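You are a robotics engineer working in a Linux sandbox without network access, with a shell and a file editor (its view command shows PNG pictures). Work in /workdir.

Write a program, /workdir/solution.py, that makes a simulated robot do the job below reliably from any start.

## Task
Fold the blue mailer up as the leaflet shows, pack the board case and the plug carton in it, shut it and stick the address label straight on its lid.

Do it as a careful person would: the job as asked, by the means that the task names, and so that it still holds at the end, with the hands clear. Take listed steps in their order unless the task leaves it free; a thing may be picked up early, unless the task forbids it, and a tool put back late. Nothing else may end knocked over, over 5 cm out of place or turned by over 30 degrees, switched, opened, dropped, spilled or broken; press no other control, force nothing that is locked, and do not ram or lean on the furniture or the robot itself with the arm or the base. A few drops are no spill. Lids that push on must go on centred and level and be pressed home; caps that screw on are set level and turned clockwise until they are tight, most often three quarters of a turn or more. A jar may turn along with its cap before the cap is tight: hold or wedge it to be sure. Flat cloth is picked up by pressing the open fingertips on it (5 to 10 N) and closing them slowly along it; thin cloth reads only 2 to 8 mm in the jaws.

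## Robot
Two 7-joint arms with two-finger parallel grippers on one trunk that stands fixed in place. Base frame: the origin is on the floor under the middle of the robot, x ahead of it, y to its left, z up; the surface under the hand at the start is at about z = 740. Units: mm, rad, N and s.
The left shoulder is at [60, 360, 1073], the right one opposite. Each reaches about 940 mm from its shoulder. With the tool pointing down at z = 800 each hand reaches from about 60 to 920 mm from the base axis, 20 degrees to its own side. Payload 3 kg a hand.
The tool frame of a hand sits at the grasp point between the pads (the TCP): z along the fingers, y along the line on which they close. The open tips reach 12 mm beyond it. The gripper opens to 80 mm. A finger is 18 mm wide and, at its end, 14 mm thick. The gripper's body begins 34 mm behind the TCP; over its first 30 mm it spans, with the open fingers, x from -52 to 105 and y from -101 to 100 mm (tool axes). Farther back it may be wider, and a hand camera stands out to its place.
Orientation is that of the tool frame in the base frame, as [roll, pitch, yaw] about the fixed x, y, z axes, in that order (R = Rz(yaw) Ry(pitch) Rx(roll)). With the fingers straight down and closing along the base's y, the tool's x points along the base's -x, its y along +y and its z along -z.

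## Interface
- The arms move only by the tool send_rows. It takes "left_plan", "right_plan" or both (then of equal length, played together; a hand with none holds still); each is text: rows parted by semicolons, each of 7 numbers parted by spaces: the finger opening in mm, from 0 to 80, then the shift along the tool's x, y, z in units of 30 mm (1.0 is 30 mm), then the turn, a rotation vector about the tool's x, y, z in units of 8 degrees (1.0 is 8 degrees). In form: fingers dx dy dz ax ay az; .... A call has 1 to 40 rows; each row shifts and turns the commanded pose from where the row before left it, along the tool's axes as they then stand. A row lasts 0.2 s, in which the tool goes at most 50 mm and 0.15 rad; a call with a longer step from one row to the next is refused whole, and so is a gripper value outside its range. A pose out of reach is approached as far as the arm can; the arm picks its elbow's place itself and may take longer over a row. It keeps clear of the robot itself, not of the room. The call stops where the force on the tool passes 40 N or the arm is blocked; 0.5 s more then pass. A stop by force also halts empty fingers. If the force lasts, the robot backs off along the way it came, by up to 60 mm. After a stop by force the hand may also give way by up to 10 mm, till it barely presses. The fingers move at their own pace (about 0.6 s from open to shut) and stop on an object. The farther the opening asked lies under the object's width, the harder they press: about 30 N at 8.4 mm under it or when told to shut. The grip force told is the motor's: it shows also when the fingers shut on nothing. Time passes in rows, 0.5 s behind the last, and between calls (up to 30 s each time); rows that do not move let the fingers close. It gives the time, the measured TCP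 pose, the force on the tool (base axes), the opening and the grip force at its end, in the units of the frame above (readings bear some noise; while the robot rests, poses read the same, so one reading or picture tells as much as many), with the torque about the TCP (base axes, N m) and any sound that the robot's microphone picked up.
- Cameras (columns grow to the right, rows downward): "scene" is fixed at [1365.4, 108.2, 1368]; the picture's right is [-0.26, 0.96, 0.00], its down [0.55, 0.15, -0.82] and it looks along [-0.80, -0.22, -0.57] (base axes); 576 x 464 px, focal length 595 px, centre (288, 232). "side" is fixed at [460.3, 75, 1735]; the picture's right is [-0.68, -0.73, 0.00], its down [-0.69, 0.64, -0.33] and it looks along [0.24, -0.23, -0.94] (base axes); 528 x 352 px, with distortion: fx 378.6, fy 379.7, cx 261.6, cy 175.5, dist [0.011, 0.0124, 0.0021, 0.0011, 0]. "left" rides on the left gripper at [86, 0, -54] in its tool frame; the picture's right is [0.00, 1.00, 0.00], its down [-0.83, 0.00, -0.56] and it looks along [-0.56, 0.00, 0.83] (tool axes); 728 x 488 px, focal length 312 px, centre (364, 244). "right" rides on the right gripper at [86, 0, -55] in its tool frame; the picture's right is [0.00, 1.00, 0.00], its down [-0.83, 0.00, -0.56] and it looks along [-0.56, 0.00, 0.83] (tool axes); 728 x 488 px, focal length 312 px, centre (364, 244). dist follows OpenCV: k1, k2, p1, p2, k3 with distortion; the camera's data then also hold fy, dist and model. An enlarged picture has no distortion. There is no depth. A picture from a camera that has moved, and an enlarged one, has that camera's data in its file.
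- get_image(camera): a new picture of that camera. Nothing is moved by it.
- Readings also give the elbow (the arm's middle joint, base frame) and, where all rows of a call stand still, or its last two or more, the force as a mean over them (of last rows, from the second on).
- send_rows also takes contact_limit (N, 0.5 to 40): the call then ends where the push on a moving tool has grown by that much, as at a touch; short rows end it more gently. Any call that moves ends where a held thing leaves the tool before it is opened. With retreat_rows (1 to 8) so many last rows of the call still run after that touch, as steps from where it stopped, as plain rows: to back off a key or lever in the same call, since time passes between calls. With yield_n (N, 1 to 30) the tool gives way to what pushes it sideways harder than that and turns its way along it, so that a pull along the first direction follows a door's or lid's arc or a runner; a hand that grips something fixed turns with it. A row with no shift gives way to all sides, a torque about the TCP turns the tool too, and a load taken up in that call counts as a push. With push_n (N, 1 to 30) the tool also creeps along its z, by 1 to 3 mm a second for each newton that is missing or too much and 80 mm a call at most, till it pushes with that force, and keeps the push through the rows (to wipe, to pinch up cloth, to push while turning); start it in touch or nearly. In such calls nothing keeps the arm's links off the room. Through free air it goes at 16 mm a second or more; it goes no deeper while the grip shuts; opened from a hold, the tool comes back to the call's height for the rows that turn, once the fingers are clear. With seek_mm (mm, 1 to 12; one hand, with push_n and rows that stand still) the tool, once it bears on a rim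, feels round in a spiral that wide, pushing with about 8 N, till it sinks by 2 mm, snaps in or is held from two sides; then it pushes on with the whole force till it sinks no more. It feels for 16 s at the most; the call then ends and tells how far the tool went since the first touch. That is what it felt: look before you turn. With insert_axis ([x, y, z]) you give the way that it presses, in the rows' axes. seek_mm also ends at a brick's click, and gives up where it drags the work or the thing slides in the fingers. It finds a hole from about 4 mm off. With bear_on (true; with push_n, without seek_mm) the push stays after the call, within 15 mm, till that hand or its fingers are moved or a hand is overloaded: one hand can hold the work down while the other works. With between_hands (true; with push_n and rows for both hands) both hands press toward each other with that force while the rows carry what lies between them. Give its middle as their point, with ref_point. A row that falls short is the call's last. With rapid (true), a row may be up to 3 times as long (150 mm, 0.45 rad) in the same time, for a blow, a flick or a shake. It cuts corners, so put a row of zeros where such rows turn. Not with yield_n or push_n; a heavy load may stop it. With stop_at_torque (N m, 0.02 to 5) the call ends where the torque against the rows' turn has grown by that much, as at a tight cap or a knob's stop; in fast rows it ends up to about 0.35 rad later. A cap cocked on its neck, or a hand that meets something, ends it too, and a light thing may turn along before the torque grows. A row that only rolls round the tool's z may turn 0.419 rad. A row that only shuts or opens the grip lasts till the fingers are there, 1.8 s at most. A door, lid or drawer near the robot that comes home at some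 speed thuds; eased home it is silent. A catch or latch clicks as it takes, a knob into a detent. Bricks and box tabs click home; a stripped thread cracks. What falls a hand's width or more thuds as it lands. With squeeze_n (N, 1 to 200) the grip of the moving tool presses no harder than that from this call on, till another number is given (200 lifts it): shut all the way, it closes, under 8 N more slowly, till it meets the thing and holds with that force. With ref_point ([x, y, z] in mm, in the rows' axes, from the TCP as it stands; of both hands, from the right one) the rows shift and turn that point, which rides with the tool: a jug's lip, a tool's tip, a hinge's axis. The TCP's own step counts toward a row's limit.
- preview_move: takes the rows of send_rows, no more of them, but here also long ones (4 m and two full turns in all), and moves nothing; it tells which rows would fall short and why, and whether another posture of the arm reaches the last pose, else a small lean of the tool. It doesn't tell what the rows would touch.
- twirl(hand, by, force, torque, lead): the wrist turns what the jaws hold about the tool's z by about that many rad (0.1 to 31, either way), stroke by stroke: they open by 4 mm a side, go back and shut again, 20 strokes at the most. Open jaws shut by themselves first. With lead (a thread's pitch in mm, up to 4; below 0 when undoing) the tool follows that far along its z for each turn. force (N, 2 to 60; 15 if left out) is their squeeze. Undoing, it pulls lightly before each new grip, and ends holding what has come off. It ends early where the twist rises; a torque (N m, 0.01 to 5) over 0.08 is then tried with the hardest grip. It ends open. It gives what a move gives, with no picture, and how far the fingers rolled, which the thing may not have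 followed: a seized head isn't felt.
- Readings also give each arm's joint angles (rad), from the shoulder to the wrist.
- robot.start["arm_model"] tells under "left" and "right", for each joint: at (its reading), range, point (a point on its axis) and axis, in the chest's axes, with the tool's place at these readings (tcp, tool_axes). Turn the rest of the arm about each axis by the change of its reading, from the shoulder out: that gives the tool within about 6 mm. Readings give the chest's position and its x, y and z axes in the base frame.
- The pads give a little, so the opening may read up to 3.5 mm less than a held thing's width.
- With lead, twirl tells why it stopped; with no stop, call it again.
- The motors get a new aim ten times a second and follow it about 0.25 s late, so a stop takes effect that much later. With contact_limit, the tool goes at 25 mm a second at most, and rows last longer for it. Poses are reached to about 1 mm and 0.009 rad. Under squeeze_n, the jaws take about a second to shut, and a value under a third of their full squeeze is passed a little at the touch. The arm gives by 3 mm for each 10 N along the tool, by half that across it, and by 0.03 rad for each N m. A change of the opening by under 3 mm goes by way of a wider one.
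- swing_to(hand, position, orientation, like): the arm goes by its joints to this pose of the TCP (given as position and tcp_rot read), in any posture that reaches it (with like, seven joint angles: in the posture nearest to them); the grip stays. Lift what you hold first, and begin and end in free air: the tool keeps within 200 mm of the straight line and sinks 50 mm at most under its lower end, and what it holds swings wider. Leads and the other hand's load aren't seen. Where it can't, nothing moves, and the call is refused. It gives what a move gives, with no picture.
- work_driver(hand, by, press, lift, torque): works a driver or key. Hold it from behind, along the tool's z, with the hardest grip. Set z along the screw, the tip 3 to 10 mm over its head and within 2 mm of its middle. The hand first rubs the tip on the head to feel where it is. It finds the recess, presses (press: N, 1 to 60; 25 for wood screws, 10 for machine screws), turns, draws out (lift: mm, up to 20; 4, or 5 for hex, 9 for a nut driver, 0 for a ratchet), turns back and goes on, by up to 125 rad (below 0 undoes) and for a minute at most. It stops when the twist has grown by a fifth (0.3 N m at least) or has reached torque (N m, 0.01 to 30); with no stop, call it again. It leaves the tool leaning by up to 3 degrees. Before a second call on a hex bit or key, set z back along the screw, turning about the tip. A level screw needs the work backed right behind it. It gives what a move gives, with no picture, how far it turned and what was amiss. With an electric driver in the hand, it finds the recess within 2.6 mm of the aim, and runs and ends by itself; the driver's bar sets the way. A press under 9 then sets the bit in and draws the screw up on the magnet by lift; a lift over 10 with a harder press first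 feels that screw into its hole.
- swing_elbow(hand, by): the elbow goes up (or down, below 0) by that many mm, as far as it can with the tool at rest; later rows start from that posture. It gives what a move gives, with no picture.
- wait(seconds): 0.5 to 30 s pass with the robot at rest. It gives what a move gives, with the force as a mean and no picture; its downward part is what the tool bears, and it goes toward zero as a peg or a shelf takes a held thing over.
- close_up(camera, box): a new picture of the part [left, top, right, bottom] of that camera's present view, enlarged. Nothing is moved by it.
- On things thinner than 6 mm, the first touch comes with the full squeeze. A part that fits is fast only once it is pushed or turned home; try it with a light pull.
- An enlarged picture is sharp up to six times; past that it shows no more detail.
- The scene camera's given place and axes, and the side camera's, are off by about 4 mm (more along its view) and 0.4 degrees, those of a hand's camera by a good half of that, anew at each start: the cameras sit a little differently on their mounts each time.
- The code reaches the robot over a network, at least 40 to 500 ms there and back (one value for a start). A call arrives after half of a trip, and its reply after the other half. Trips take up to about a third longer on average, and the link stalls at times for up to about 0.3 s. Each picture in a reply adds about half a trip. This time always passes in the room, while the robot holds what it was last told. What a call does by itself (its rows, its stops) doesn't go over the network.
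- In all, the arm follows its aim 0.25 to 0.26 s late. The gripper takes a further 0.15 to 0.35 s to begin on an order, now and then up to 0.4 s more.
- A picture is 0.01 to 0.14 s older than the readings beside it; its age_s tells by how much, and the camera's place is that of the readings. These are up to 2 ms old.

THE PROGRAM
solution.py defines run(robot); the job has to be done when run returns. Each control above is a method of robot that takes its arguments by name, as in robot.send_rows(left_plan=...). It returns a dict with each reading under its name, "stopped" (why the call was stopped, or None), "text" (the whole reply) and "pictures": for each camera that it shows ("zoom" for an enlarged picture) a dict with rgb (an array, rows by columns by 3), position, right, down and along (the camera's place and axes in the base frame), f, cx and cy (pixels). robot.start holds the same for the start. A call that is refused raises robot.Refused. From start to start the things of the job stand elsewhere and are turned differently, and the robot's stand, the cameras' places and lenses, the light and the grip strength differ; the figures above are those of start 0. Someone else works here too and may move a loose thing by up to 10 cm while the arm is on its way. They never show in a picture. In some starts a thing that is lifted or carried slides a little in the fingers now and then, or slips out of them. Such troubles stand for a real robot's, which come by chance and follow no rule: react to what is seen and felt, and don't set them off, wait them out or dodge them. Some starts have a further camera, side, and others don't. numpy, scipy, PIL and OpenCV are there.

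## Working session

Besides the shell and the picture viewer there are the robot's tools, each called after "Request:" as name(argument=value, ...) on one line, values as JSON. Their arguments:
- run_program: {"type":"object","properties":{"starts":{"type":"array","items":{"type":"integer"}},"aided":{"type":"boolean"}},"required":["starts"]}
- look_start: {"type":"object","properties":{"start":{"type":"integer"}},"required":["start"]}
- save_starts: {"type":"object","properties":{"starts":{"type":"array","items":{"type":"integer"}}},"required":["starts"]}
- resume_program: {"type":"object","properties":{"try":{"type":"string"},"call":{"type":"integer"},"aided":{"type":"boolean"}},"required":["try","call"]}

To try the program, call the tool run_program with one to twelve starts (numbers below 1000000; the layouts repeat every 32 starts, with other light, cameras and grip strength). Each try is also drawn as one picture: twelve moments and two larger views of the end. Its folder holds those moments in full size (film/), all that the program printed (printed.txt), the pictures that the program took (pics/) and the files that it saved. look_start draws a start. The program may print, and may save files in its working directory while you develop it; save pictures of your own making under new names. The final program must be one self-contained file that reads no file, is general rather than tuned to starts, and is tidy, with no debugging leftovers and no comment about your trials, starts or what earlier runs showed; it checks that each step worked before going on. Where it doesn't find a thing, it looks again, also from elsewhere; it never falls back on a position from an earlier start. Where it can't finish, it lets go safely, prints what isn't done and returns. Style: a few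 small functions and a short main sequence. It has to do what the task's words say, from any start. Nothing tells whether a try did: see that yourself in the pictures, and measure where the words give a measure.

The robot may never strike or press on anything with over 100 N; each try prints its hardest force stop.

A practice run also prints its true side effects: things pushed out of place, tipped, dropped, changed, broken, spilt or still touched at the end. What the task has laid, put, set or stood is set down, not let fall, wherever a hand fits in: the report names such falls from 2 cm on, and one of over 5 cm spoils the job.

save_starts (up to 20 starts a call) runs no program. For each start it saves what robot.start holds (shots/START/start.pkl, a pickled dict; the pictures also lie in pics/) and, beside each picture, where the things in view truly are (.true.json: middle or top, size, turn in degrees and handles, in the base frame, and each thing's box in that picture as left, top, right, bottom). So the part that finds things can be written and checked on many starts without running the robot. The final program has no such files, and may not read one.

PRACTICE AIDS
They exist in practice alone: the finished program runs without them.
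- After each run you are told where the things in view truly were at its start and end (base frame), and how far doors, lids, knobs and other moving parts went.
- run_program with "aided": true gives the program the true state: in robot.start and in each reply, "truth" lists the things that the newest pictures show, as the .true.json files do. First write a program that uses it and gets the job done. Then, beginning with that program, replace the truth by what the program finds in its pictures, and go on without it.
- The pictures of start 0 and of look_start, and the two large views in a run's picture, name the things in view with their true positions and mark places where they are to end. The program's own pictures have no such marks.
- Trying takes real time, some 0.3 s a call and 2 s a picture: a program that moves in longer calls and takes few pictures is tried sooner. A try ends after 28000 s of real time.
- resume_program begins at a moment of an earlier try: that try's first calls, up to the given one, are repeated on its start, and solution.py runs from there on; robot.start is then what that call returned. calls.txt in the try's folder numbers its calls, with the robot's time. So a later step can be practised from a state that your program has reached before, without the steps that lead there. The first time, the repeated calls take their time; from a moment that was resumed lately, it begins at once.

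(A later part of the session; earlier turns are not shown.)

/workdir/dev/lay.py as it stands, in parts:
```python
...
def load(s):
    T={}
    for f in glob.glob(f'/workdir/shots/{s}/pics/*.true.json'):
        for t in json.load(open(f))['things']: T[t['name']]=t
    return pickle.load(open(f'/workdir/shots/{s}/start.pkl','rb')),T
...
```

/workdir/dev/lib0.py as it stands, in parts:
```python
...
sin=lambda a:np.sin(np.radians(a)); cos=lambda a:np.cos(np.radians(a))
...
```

View /workdir/dev/a.png

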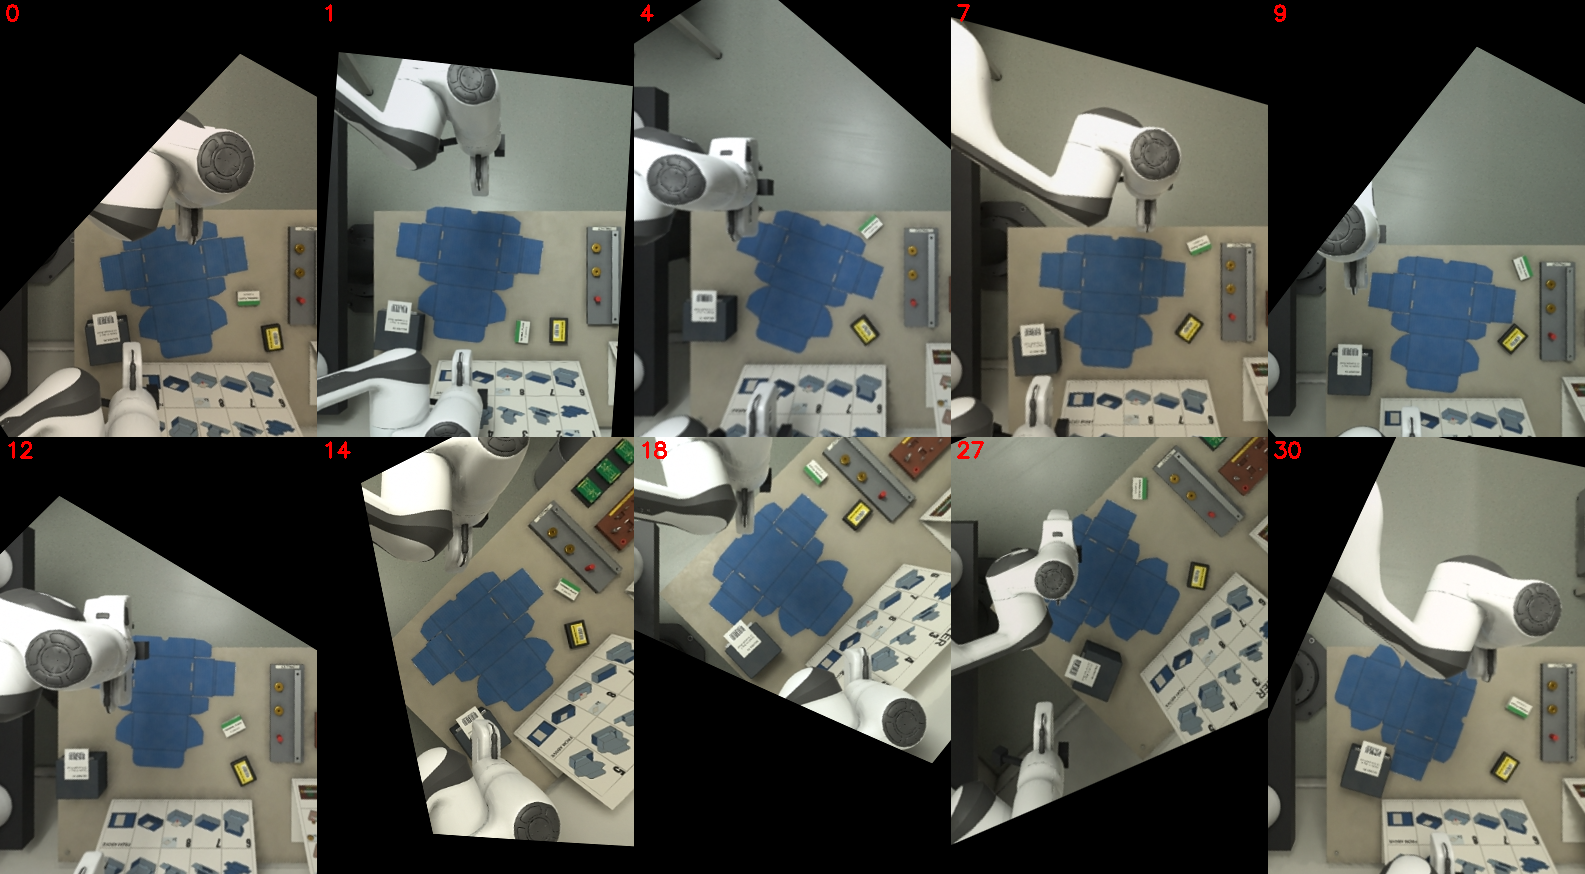

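```bash
cd /workdir && ls -la . dev && cat dev/lib0.py && cat dev/e1.py && cat dev/lay.py && cat lg
```

```text
.:
total 44
drwxr-xr-x  7 agent agent 4096 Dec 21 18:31 .
drwxr-xr-x 22 root  root  4096 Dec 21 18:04 ..
drwxr-xr-x  2 agent agent 4096 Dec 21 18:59 dev
-rwxr-xr-x  1 agent agent  159 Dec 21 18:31 lg
drwxr-xr-x  2 agent agent 4096 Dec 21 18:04 pics
drwxr-xr-x 14 agent agent 4096 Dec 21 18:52 runs
drwxr-xr-x 34 agent agent 4096 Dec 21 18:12 shots
-rw-r--r--  1 agent agent 6169 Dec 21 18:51 solution.py
drwxr-xr-x  3 agent agent 4096 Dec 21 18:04 start0

dev:
total 16932
drwxr-xr-x 2 agent agent    4096 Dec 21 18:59 .
drwxr-xr-x 7 agent agent    4096 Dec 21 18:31 ..
-rw-r--r-- 1 agent agent 1535836 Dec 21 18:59 a.png
-rw-r--r-- 1 agent agent  721670 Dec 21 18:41 b.png
-rw-r--r-- 1 agent agent 1532822 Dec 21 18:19 blank_raw.png
-rw-r--r-- 1 agent agent 1558497 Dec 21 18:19 c.png
-rw-r--r-- 1 agent agent     721 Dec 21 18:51 e1.py
-rw-r--r-- 1 agent agent    1669 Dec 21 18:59 lay.py
-rw-r--r-- 1 agent agent    5448 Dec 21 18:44 lib0.py
-rw-r--r-- 1 agent agent     324 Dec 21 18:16 mont.py
-rw-r--r-- 1 agent agent 5980751 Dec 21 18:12 scenes0.png
-rw-r--r-- 1 agent agent 5961309 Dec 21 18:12 scenes1.png
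-rw-r--r-- 1 agent agent     940 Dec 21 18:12 summ.py
import numpy as np, json, pickle, time, sys
from scipy.spatial.transform import Rotation as Rot
from PIL import Image
np.set_printoptions(precision=1,suppress=True,linewidth=200)
D=np.diag([-1.,1,-1])
Rz=lambda a:Rot.from_euler('z',a,degrees=True).as_matrix()
Ry=lambda a:Rot.from_euler('y',a,degrees=True).as_matrix()
Rx=lambda a:Rot.from_euler('x',a,degrees=True).as_matrix()
V=lambda *a:np.array(a,float)
sin=lambda a:np.sin(np.radians(a)); cos=lambda a:np.cos(np.radians(a))
LOG=open('log.txt','w')
def log(*a): print(*a,file=LOG,flush=True)
SHORT={'front wall':'F','back wall':'B','lid':'L','tuck flap':'T','left lid wing':'wl','right lid wing':'wr','left back ear':'ebl','right back ear':'ebr','left front ear':'efl','right front ear':'efr','left outer wall':'Ol','right outer wall':'Or','left wall top':'Tl','right wall top':'Tr','left inner wall':'Il','right inner wall':'Ir'}
def truth_str(r):
    o=[]
    for t in r.get('truth') or []:
        n=t['name'].replace('blue mailer ','')
        if n in SHORT and abs(t['now'])>0.5: o.append(f"{SHORT[n]}={t['now']:.0f}")
        if t['name']=='blue mailer': o.append(f"M{[int(x) for x in t['centre']]}/{(t['yaw']+360)%360-180:.0f}/{t['tilt']}")
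    return ' '.join(sorted(o))
class B:
    """poses are of the finger tip point (12 beyond TCP), in the box frame"""
    def __init__(s,robot,o=(618.7,-42.3,740),yaw=8.6):
        s.robot=robot; s.r=robot.start; s.frame(o,yaw); s.n=0
        if 'left_position' not in s.r: s.r=robot.wait(seconds=0.5)
        s.g={h:s.r[h+'_grip_width'] for h in('left','right')}
        s.cmd={h:s.pose(h) for h in('left','right')}
    def sync(s,h): s.cmd[h]=s.pose(h)
    def frame(s,o,yaw): s.o=V(*o); s.F=Rz(yaw)
    def tcp(s,h): return np.array(s.r[h+'_position'],float), Rot.from_euler('xyz',s.r[h+'_tcp_rot']).as_matrix()
    def pose(s,h):
        p,R=s.tcp(h); return s.F.T@(p+12*R[:,2]-s.o), s.F.T@R
    def force(s,h): return s.F.T@V(*s.r[h+'_wrist_force'])
    def dense(s,h,way,step,turn):
        p0,R0=s.cmd[h]; g0=s.g[h]; out=[]
        for w in way:
            p1=V(*w[0]) if w[0] is not None else p0; R1=w[1] if len(w)>1 and w[1] is not None else R0; g1=w[2] if len(w)>2 else g0
            rv=Rot.from_matrix(R0.T@R1).as_rotvec()
            n=max(1,int(np.ceil(max(np.linalg.norm(p1-p0)/step,np.linalg.norm(rv)/turn))))
            for i in range(1,n+1): out.append((p0+(p1-p0)*i/n,R0@Rot.from_rotvec(rv*i/n).as_matrix(),g1 if g1==0 or g1>g0 else g0+(g1-g0)*i/n))
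            p0,R0,g0=p1,R1,g1
        return out
    def rows(s,h,pts):
        p,R=s.cmd[h]; R=s.F@R; p=s.o+s.F@p-12*R[:,2]; rows=[]
        for q,Q,g in pts:
            Q=s.F@Q; q=s.o+s.F@q-12*Q[:,2]
            rows.append(' '.join(f'{x:.5f}' for x in [min(80,max(0,g)),*(R.T@(q-p)/30),*(np.degrees(Rot.from_matrix(R.T@Q).as_rotvec())/8)]))
            p,R=q,Q
        return ';'.join(rows)
    def go(s,left=None,right=None,step=40,turn=0.13,tag='',**k):
        P={h:s.dense(h,w,step,turn) for h,w in(('left',left),('right',right)) if w}
        n=max(len(p) for p in P.values())
        for h in P: P[h]+= [P[h][-1]]*(n-len(P[h]))
        for i in range(0,n,38):
            s.r=s.robot.send_rows(**{h+'_plan':s.rows(h,P[h][i:i+38]) for h in P},**k); s.n+=1
            for h in P: s.g[h]=P[h][i:i+38][-1][2]
            s.show(tag,P)
            for h in P:
                s.cmd[h]=P[h][i:i+38][-1][:2]
                if s.r['stopped'] or 'push_n' in k: s.sync(h)
            if s.r['stopped']:
                s.sync('left'); s.sync('right'); break
        return s.r['stopped']
    def show(s,tag='',P={}):
        t=f"#{s.n} t{s.r['time']:.0f} {tag} "
        for h in('left','right'):
            if h in P:
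                e=np.linalg.norm(s.pose(h)[0]-P[h][-1][0]); ea=np.degrees(Rot.from_matrix(s.pose(h)[1].T@P[h][-1][1]).magnitude())
                t+=f"{h[0].upper()}{s.pose(h)[0]} e{e:.1f}/{ea:.0f} g{s.r[h+'_grip_width']:.0f} "
            t+=f"f{h[0]}{s.force(h)} "
        extra=[l for l in s.r['text'].split('\n') if not l.startswith(('time','left_','right_','chest','left joints','right joints'))]
        log(t,truth_str(s.r),s.r['stopped'] or '',' | '.join(x for x in extra if x!=s.r['stopped'])[:300])
    def pic(s,c='scene',box=None):
        r=s.robot.close_up(camera=c,box=box) if box else s.robot.get_image(camera=c); s.n+=1
        log(f'#{s.n} pic',c,truth_str(r)); return r
    def wait(s,t):
        s.r=s.robot.wait(seconds=t); s.n+=1; s.show('wait')
CAM={'+Y':Rz(-90)@D,'-Y':Rz(90)@D,'-X':D,'+X':Rz(180)@D}
def ang(b,key):
    for t in b.r.get('truth') or []:
        if SHORT.get(t['name'].replace('blue mailer ',''))==key: return t['now']
    return float('nan')

def state(b,*keys): return ' '.join(f'{k}={ang(b,k):.1f}' for k in keys)
def settle(b,h,target=None,tol=0.7):
    """corrects free-air error; returns offset cmd-measured"""
    target=b.cmd[h][0].copy() if target is None else V(*target)
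    for i in range(3):
        e=target-b.pose(h)[0]
        if np.linalg.norm(e)<tol: break
        b.go(**{h:[(b.cmd[h][0]+e,)]},tag='settle')
    return b.cmd[h][0]-b.pose(h)[0]
def touch(b,h,depth=12,limit=2):
    b.go(**{h:[(b.cmd[h][0]-V(0,0,depth),)]},step=2,contact_limit=limit,tag='touch')
    return b.pose(h)[0]
def press(b,h,f,n=3):
    f=V(*f)
    for i in range(n):
        e=b.force(h)-f
        if np.linalg.norm(e)<2: break
        b.go(**{h:[(b.cmd[h][0]+e*V(.35,.35,.27),),(None,),(None,),(None,)]},tag='press')
def run(robot):
    b=B(robot)
    def at(a,r=45,off=6): return (0,56.3+r*cos(a)+off*sin(a),1.5+r*sin(a)-off*cos(a))
    R=Rx(-45)@CAM['+Y']
    b.go(left=[(at(a),R) for a in np.linspace(85,45,5)],tag=f'back')
    b.go(right=[((0,-20,20),),((0,-85,20),Rx(25)@CAM['-Y']),((0,-85,8),)],step=10)
    press(b,'right',(0,0,15),5)
    Rt=lambda a:Rx(-45+min(30,max(0,a-110)))@CAM['+Y']
    b.go(left=[(at(a,45),Rt(a)) for a in np.linspace(60,130,10)]+[(None,)]*3,tag=f'to130')
    for a in range(135,181,5):
        if b.go(left=[(at(a,45),Rt(a))]+[(None,)]*3,tag=f'to{a}') or np.linalg.norm(b.force('left'))>22: break
    b.pic('left')
    b.go(left=[(at(a,45),Rt(a)) for a in np.linspace(a,55,12)],tag=f'back')
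    b.wait(2)
import pickle, json, glob, numpy as np, cv2
def load(s):
    T={}
    for f in glob.glob(f'/workdir/shots/{s}/pics/*.true.json'):
        for t in json.load(open(f))['things']: T[t['name']]=t
    return pickle.load(open(f'/workdir/shots/{s}/start.pkl','rb')),T
def proj(c,P):
    d=P-c['position']; z=d@c['along']; x=d@c['right']/z; y=d@c['down']/z
    if 'dist' in c:
        k1,k2,p1,p2,k3=c['dist']; r=x*x+y*y; k=1+k1*r+k2*r*r+k3*r**3
        x,y=x*k+2*p1*x*y+p2*(r+2*x*x),y*k+p1*(r+2*y*y)+2*p2*x*y
    return np.stack([np.where(z>1,c['cx']+c['f']*x,-1e4),c['cy']+c.get('fy',c['f'])*y],-1)
if __name__=='__main__':
  tiles=[]
  for s in range(32):
    d,T=load(s); m=T['blue mailer']; a=np.radians(m['yaw']+180)
    ex=np.array([np.cos(a),np.sin(a),0]);ey=np.array([-np.sin(a),np.cos(a),0]);o=np.array(m['centre'])
    f=lambda n:np.round([(np.array(T[n]['centre'])-o)@e for e in(ex,ey)]).astype(int).tolist() if n in T else None
    gap=None
    if 'leaflet' in T:
        L=T['leaflet'];b=np.radians(L['yaw']+180);n=np.array([-np.sin(b),np.cos(b),0])
        gap=int((o-275*ey-np.array(L['centre']))@n-96)
    print(s,'gap',gap,'lab',f('address label'),'B',f('board case'),'P',f('plug carton'),end=' | ' if s%2==0 else '\n')
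    X,Y=np.meshgrid(np.arange(100,1050,3.),np.arange(750,-560,-3.))
    u=proj(d['pictures']['side'],np.stack([X,Y,740+0*X],-1)).astype('f4')
    im=cv2.remap(d['pictures']['side']['rgb'][...,::-1].copy(),u[...,0],u[...,1],cv2.INTER_LINEAR)
    cv2.putText(im,str(s),(5,20),0,.7,(0,0,255),2)
    if s in(0,1,4,7,9,12,14,18,27,30): tiles.append(im)
  cv2.imwrite('/workdir/dev/a.png',np.vstack([np.hstack(tiles[:5]),np.hstack(tiles[5:])]))
#!/bin/bash
cat $(ls -d /workdir/runs/* | tail -1)/log.txt | sed 's/the force on the tool changed by as much.*/touch/; s/stops so far.*//' | cut -c1-${1:-200}
```

View /workdir/start0/pics/000_scene.png

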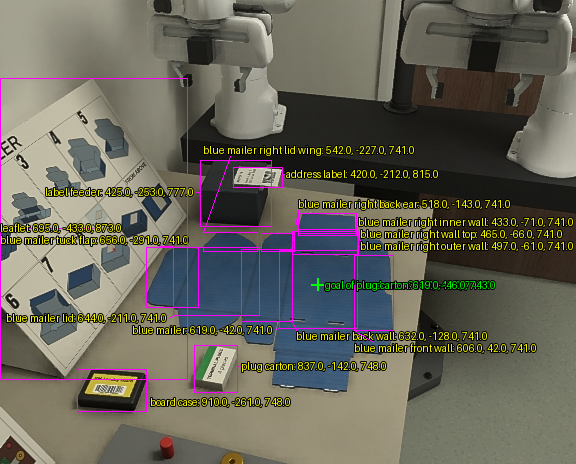

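View /workdir/dev/blank_raw.png

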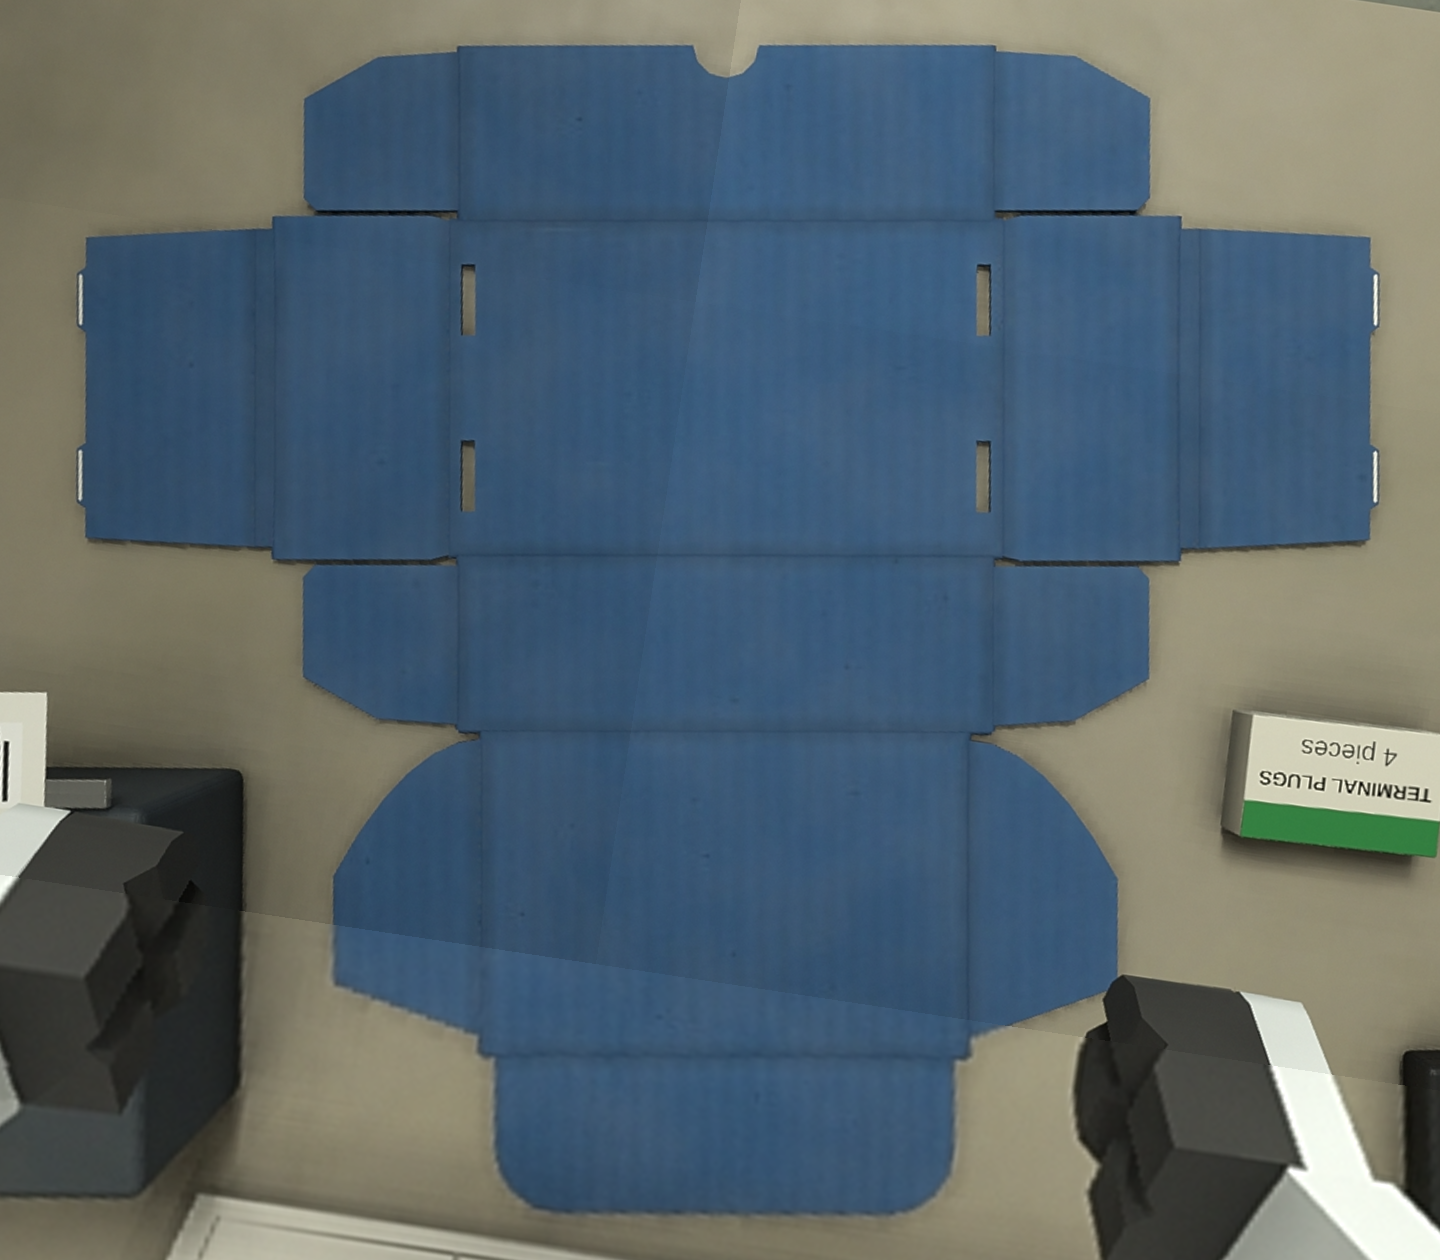

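```bash
cd /workdir && python3 - <<'E'
import sys; sys.path.insert(0,'dev')
from lay import *
np.set_printoptions(precision=2,suppress=True,linewidth=200)
d,T=load(0)
for h in('left','right'):
    m=d['arm_model'][h]
    print(h,[k for k in m])
    for j in m['joints']: print(j)
    print(m['tcp'],m['tool_axes'])
for n in('label feeder','address label','board case','plug carton','leaflet','blue mailer','blue mailer lid'): print(T[n])
for s in range(32):
    d,T=load(s); m=T['blue mailer']; a=np.radians(m['yaw']+180)
    ex=np.array([np.cos(a),np.sin(a),0]);ey=np.array([-np.sin(a),np.cos(a),0]);o=np.array(m['centre'])
    f=lambda n:(np.round([(np.array(T[n]['centre'])-o)@e for e in(ex,ey)]).astype(int).tolist()+[int((T[n]['yaw']-m['yaw'])%360-180)]) if n in T else None
    print(s,m['centre'][:2],int((m['yaw']+360)%360-180),'fd',f('label feeder'),'lab',f('address label'),'B',f('board case'),'P',f('plug carton'),'lf',f('leaflet'))
E
```

```text
left ['at', 'range', 'point', 'axis', 'slides', 'tcp', 'tool_axes']Traceback (most recent call last):
  File "<stdin>", line 8, in <module>
KeyError: 'joints'
```

```bash
cd /workdir && python3 - <<'E'
import sys; sys.path.insert(0,'dev')
from lay import *
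np.set_printoptions(precision=2,suppress=True,linewidth=200)
d,T=load(0)
for h in('left','right'):
    m=d['arm_model'][h]
    print(h,m)
for n in('label feeder','address label','board case','plug carton','leaflet','blue mailer','blue mailer lid'): print(T[n])
for s in range(32):
    d,T=load(s); m=T['blue mailer']; a=np.radians(m['yaw']+180)
    ex=np.array([np.cos(a),np.sin(a),0]);ey=np.array([-np.sin(a),np.cos(a),0]);o=np.array(m['centre'])
    f=lambda n:(np.round([(np.array(T[n]['centre'])-o)@e for e in(ex,ey)]).astype(int).tolist()+[int((T[n]['yaw']-m['yaw'])%360-180)]) if n in T else None
    print(s,m['centre'][:2],int((m['yaw']+360)%360-180),'fd',f('label feeder'),'lab',f('address label'),'B',f('board case'),'P',f('plug carton'),'lf',f('leaflet'))
E
```

```text
left {'at': [0.31032, 0.03578, 0.08343, 2.00259, -0.00332, 1.1034, 0.39514], 'range': [[-2.86234, 2.86234], [-1.72788, 1.72788], [-2.86234, 2.86234], [0.10472, 3.03687], [-2.86234, 2.86234], [-0.57596, 3.12414], [-3.64774, 2.07694]], 'point': [[60.0, 360.0, 0.0], [60.0, 360.0, 0.0], [70.8, 356.5, 315.8], [146.9, 324.9, 312.9], [497.7, 178.9, 213.5], [497.7, 178.9, 213.5], [578.9, 145.0, 106.5]], 'axis': [[0.0, 0.0, -1.0], [0.3054, 0.9522, 0.0], [-0.0341, 0.0109, -0.9994], [0.3836, 0.9235, -0.003], [-0.8239, 0.3437, 0.4506], [0.385, 0.9229, 0.0], [0.0001, 0.0, 1.0]], 'slides': [False, False, False, False, False, False, False], 'tcp': [578.9, 145.0, 6.5], 'tool_axes': [[-1.0, 0.0, 0.0001], [0.0, 1.0, 0.0], [-0.0001, 0.0, -1.0]]}
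right {'at': [0.09547, -0.28222, 0.12723, 2.51764, 0.04503, 0.90443, 0.18989], 'range': [[-2.86234, 2.86234], [-1.72788, 1.72788], [-2.86234, 2.86234], [0.10472, 3.03687], [-2.86234, 2.86234], [-0.57596, 3.12414], [-3.64774, 2.07694]], 'point': [[60.0, -360.0, 0.0], [60.0, -360.0, 0.0], [-27.6, -368.4, 303.5], [49.6, -350.5, 326.3], [395.4, -280.2, 153.7], [395.4, -280.2, 153.7], [481.8, -263.6, 46.7]], 'axis': [[0.0, 0.0, 1.0], [-0.0954, 0.9954, 0.0], [-0.2772, -0.0266, 0.9604], [-0.2159, 0.9758, -0.0353], [0.772, 0.1484, -0.6181], [-0.1888, 0.982, 0.0], [0.0, 0.0, -1.0]], 'slides': [False, False, False, False, False, False, False], 'tcp': [481.8, -263.6, -53.3], 'tool_axes': [[-1.0, 0.0, 0.0], [0.0, 1.0, 0.0], [0.0, 0.0, -1.0]]}
{'name': 'label feeder', 'centre': [425.0, -253.0, 777.0], 'size': [120.0, 118.0, 75.0], 'yaw': -172.0, 'tilt': 0, 'foot_top_z': [740.0, 815.0], 'box': [0, 0, 29, 19]}
{'name': 'address label', 'centre': [420.0, -212.0, 815.0], 'size': [66.0, 84.0, 0.0], 'yaw': -172.0, 'tilt': 0, 'foot_top_z': [814.0, 816.0]}
{'name': 'board case', 'centre': [910.0, -261.0, 748.0], 'size': [76.0, 54.0, 17.0], 'yaw': 99.0, 'tilt': 0, 'foot_top_z': [740.0, 757.0], 'box': [108, 299, 167, 330]}
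{'name': 'plug carton', 'centre': [837.0, -142.0, 748.0], 'size': [64.0, 40.0, 16.0], 'yaw': -177.0, 'tilt': 0, 'foot_top_z': [740.0, 756.0], 'box': [170, 265, 212, 301]}
{'name': 'leaflet', 'centre': [695.0, -433.0, 873.0], 'size': [420.0, 193.0, 265.0], 'yaw': 180.0, 'tilt': 0, 'foot_top_z': [740.0, 1005.0], 'box': [0, 171, 96, 367]}
{'name': 'blue mailer', 'centre': [619.0, -42.0, 741.0], 'size': [186.0, 113.0, 3.0], 'yaw': -171.0, 'tilt': 0, 'foot_top_z': [740.0, 743.0], 'box': [135, 59, 284, 220]}
{'name': 'blue mailer lid', 'centre': [644.0, -211.0, 741.0], 'moves': 'turns', 'axis': [-0.99, -0.15, 0.0], 'pivot': [636.0, -157.0, 741.0], 'now': -0.0, 'shut_open': [90.0, 0.0], 'box': [8, 96, 165, 229]}
0 [619.0, -42.0] 9 fd [-225, -178, 179] lab [-223, -137, 179] B [253, -262, 90] P [200, -133, 174] lf [14, -398, 171]
1 [559.0, 6.0] -7 fd [-167, -261, -180] lab [-167, -221, -180] B [294, -211, -84] P [186, -227, 91] lf [169, -415, -173]
2 [586.0, -33.0] 19 fd [-277, -111, 171] lab [-272, -70, 171] B [174, -286, -150] P [282, 10, 134] lf [-74, -397, 161]
3 [593.0, -6.0] -15 fd [-149, -286, -170] lab [-157, -246, -170] B [286, -141, 2] P [240, 86, -61] lf [167, -396, -165]
4 [629.0, -22.0] -20 fd None lab [-219, -205, -161] B [226, -141, 148] P [137, 153, 62] lf [156, -381, -160]
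5 [609.0, -22.0] 19 fd [-308, -144, 160] lab [-293, -105, 160] B [137, -304, -150] P [194, -138, -130] lf [-100, -400, 161]
6 [631.0, -26.0] -22 fd [-185, -288, -155] lab [-203, -251, -155] B [222, -124, 135] P [174, 136, -57] lf [165, -372, -158]
7 [585.0, -74.0] -4 fd [-201, -228, -172] lab [-207, -187, -172] B [239, -144, -123] P [251, 106, -153] lf [100, -405, -176]
8 [619.0, 4.0] 2 fd [-254, -206, -168] lab [-263, -166, -168] B [183, -232, -127] P [209, -118, -50] lf [11, -438, 178]
9 [618.0, -139.0] -7 fd [-242, -232, -175] lab [-246, -191, -175] B [222, -93, 54] P [225, 120, -63] lf [75, -388, -173]
10 [639.0, -13.0] -6 fd [-211, -275, -172] lab [-218, -234, -172] B [211, -185, 116] P [277, -83, -153] lf [101, -410, -173]
11 [575.0, -16.0] 12 fd [-244, -185, -178] lab [-245, -144, -178] B [147, -263, 172] P [196, -117, -32] lf [-18, -422, 168]
12 [587.0, 36.0] -3 fd [-212, -292, -176] lab [-214, -252, -176] B [258, -273, 118] P [220, -139, 30] lf [82, -465, -177]
13 [622.0, 23.0] -14 fd [-187, -313, -158] lab [-203, -274, -158] B [254, -203, 17] P [188, 101, -52] lf [160, -422, -165]
14 [583.0, 178.0] 39 fd [-205, -238, 176] lab [-202, -198, 176] B [213, -204, 65] P [275, -82, -71] lf None
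15 [616.0, 3.0] 25 fd [-316, -91, 137] lab [-288, -61, 137] B [132, -249, -126] P [198, -158, -111] lf [-158, -407, 155]
16 [568.0, -140.0] 4 fd [-221, -126, 173] lab [-216, -85, 173] B [255, -166, 58] P [270, 80, 142] lf [42, -389, 177]
17 [594.0, -97.0] -7 fd [-222, -177, -169] lab [-230, -137, -169] B [263, -120, -160] P [194, 131, 148] lf [80, -375, -172]
18 [504.0, 377.0] 50 fd [-235, -136, 173] lab [-230, -94, 173] B [270, -118, -2] P [285, 57, 84] lf [33, -398, 176]
19 [605.0, 19.0] -11 fd [-174, -293, -159] lab [-189, -255, -159] B [273, -119, -177] P [215, 103, -161] lf [126, -436, -169]
20 [628.0, -55.0] -16 fd [-205, -210, 174] lab [-200, -169, 174] B [233, -78, -163] P [156, 153, 172] lf [133, -356, -164]
21 [644.0, 22.0] 1 fd [-236, -251, -178] lab [-238, -210, -178] B [222, -280, -156] P [240, -122, 27] lf None
22 [602.0, 15.0] 19 fd None lab [-302, -133, 167] B [180, -241, -86] P [212, -128, -80] lf [-105, -438, 161]
23 [572.0, 20.0] 12 fd [-258, -218, 177] lab [-256, -177, 177] B [167, -257, -154] P [242, -129, 173] lf [-6, -460, 168]
24 [588.0, -95.0] 16 fd [-214, -132, -180] lab [-214, -92, -180] B [209, -228, -79] P [232, -98, 38] lf [-54, -387, 163]
25 [596.0, -106.0] 15 fd [-275, -114, 169] lab [-267, -73, 169] B [153, -271, -93] P [266, -32, 96] lf [-63, -425, 165]
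26 [540.0, -54.0] 10 fd [-209, -150, 175] lab [-206, -109, 175] B [262, -172, 177] P [296, 66, -167] lf [38, -391, 170]
27 [508.0, 351.0] 62 fd [-237, -149, -174] lab [-242, -108, -174] B [142, -295, -163] P [290, -18, -154] lf None
28 [598.0, -28.0] -8 fd [-203, -177, -168] lab [-212, -137, -168] B [203, -143, -51] P [201, 110, 115] lf [137, -385, -171]
29 [591.0, 3.0] -12 fd [-187, -262, -174] lab [-191, -221, -174] B [242, -109, 136] P [180, 104, 76] lf [207, -402, -168]
30 [576.0, -63.0] -109 fd [223, -121, -88] lab [182, -122, -88] B [93, 270, 166] P [-89, 250, -99] lf [327, 186, -71]
31 [639.0, -99.0] 17 fd [-269, -111, 165] lab [-258, -72, 165] B [133, -275, -66] P [231, -167, 25] lf [-77, -428, 162]
```

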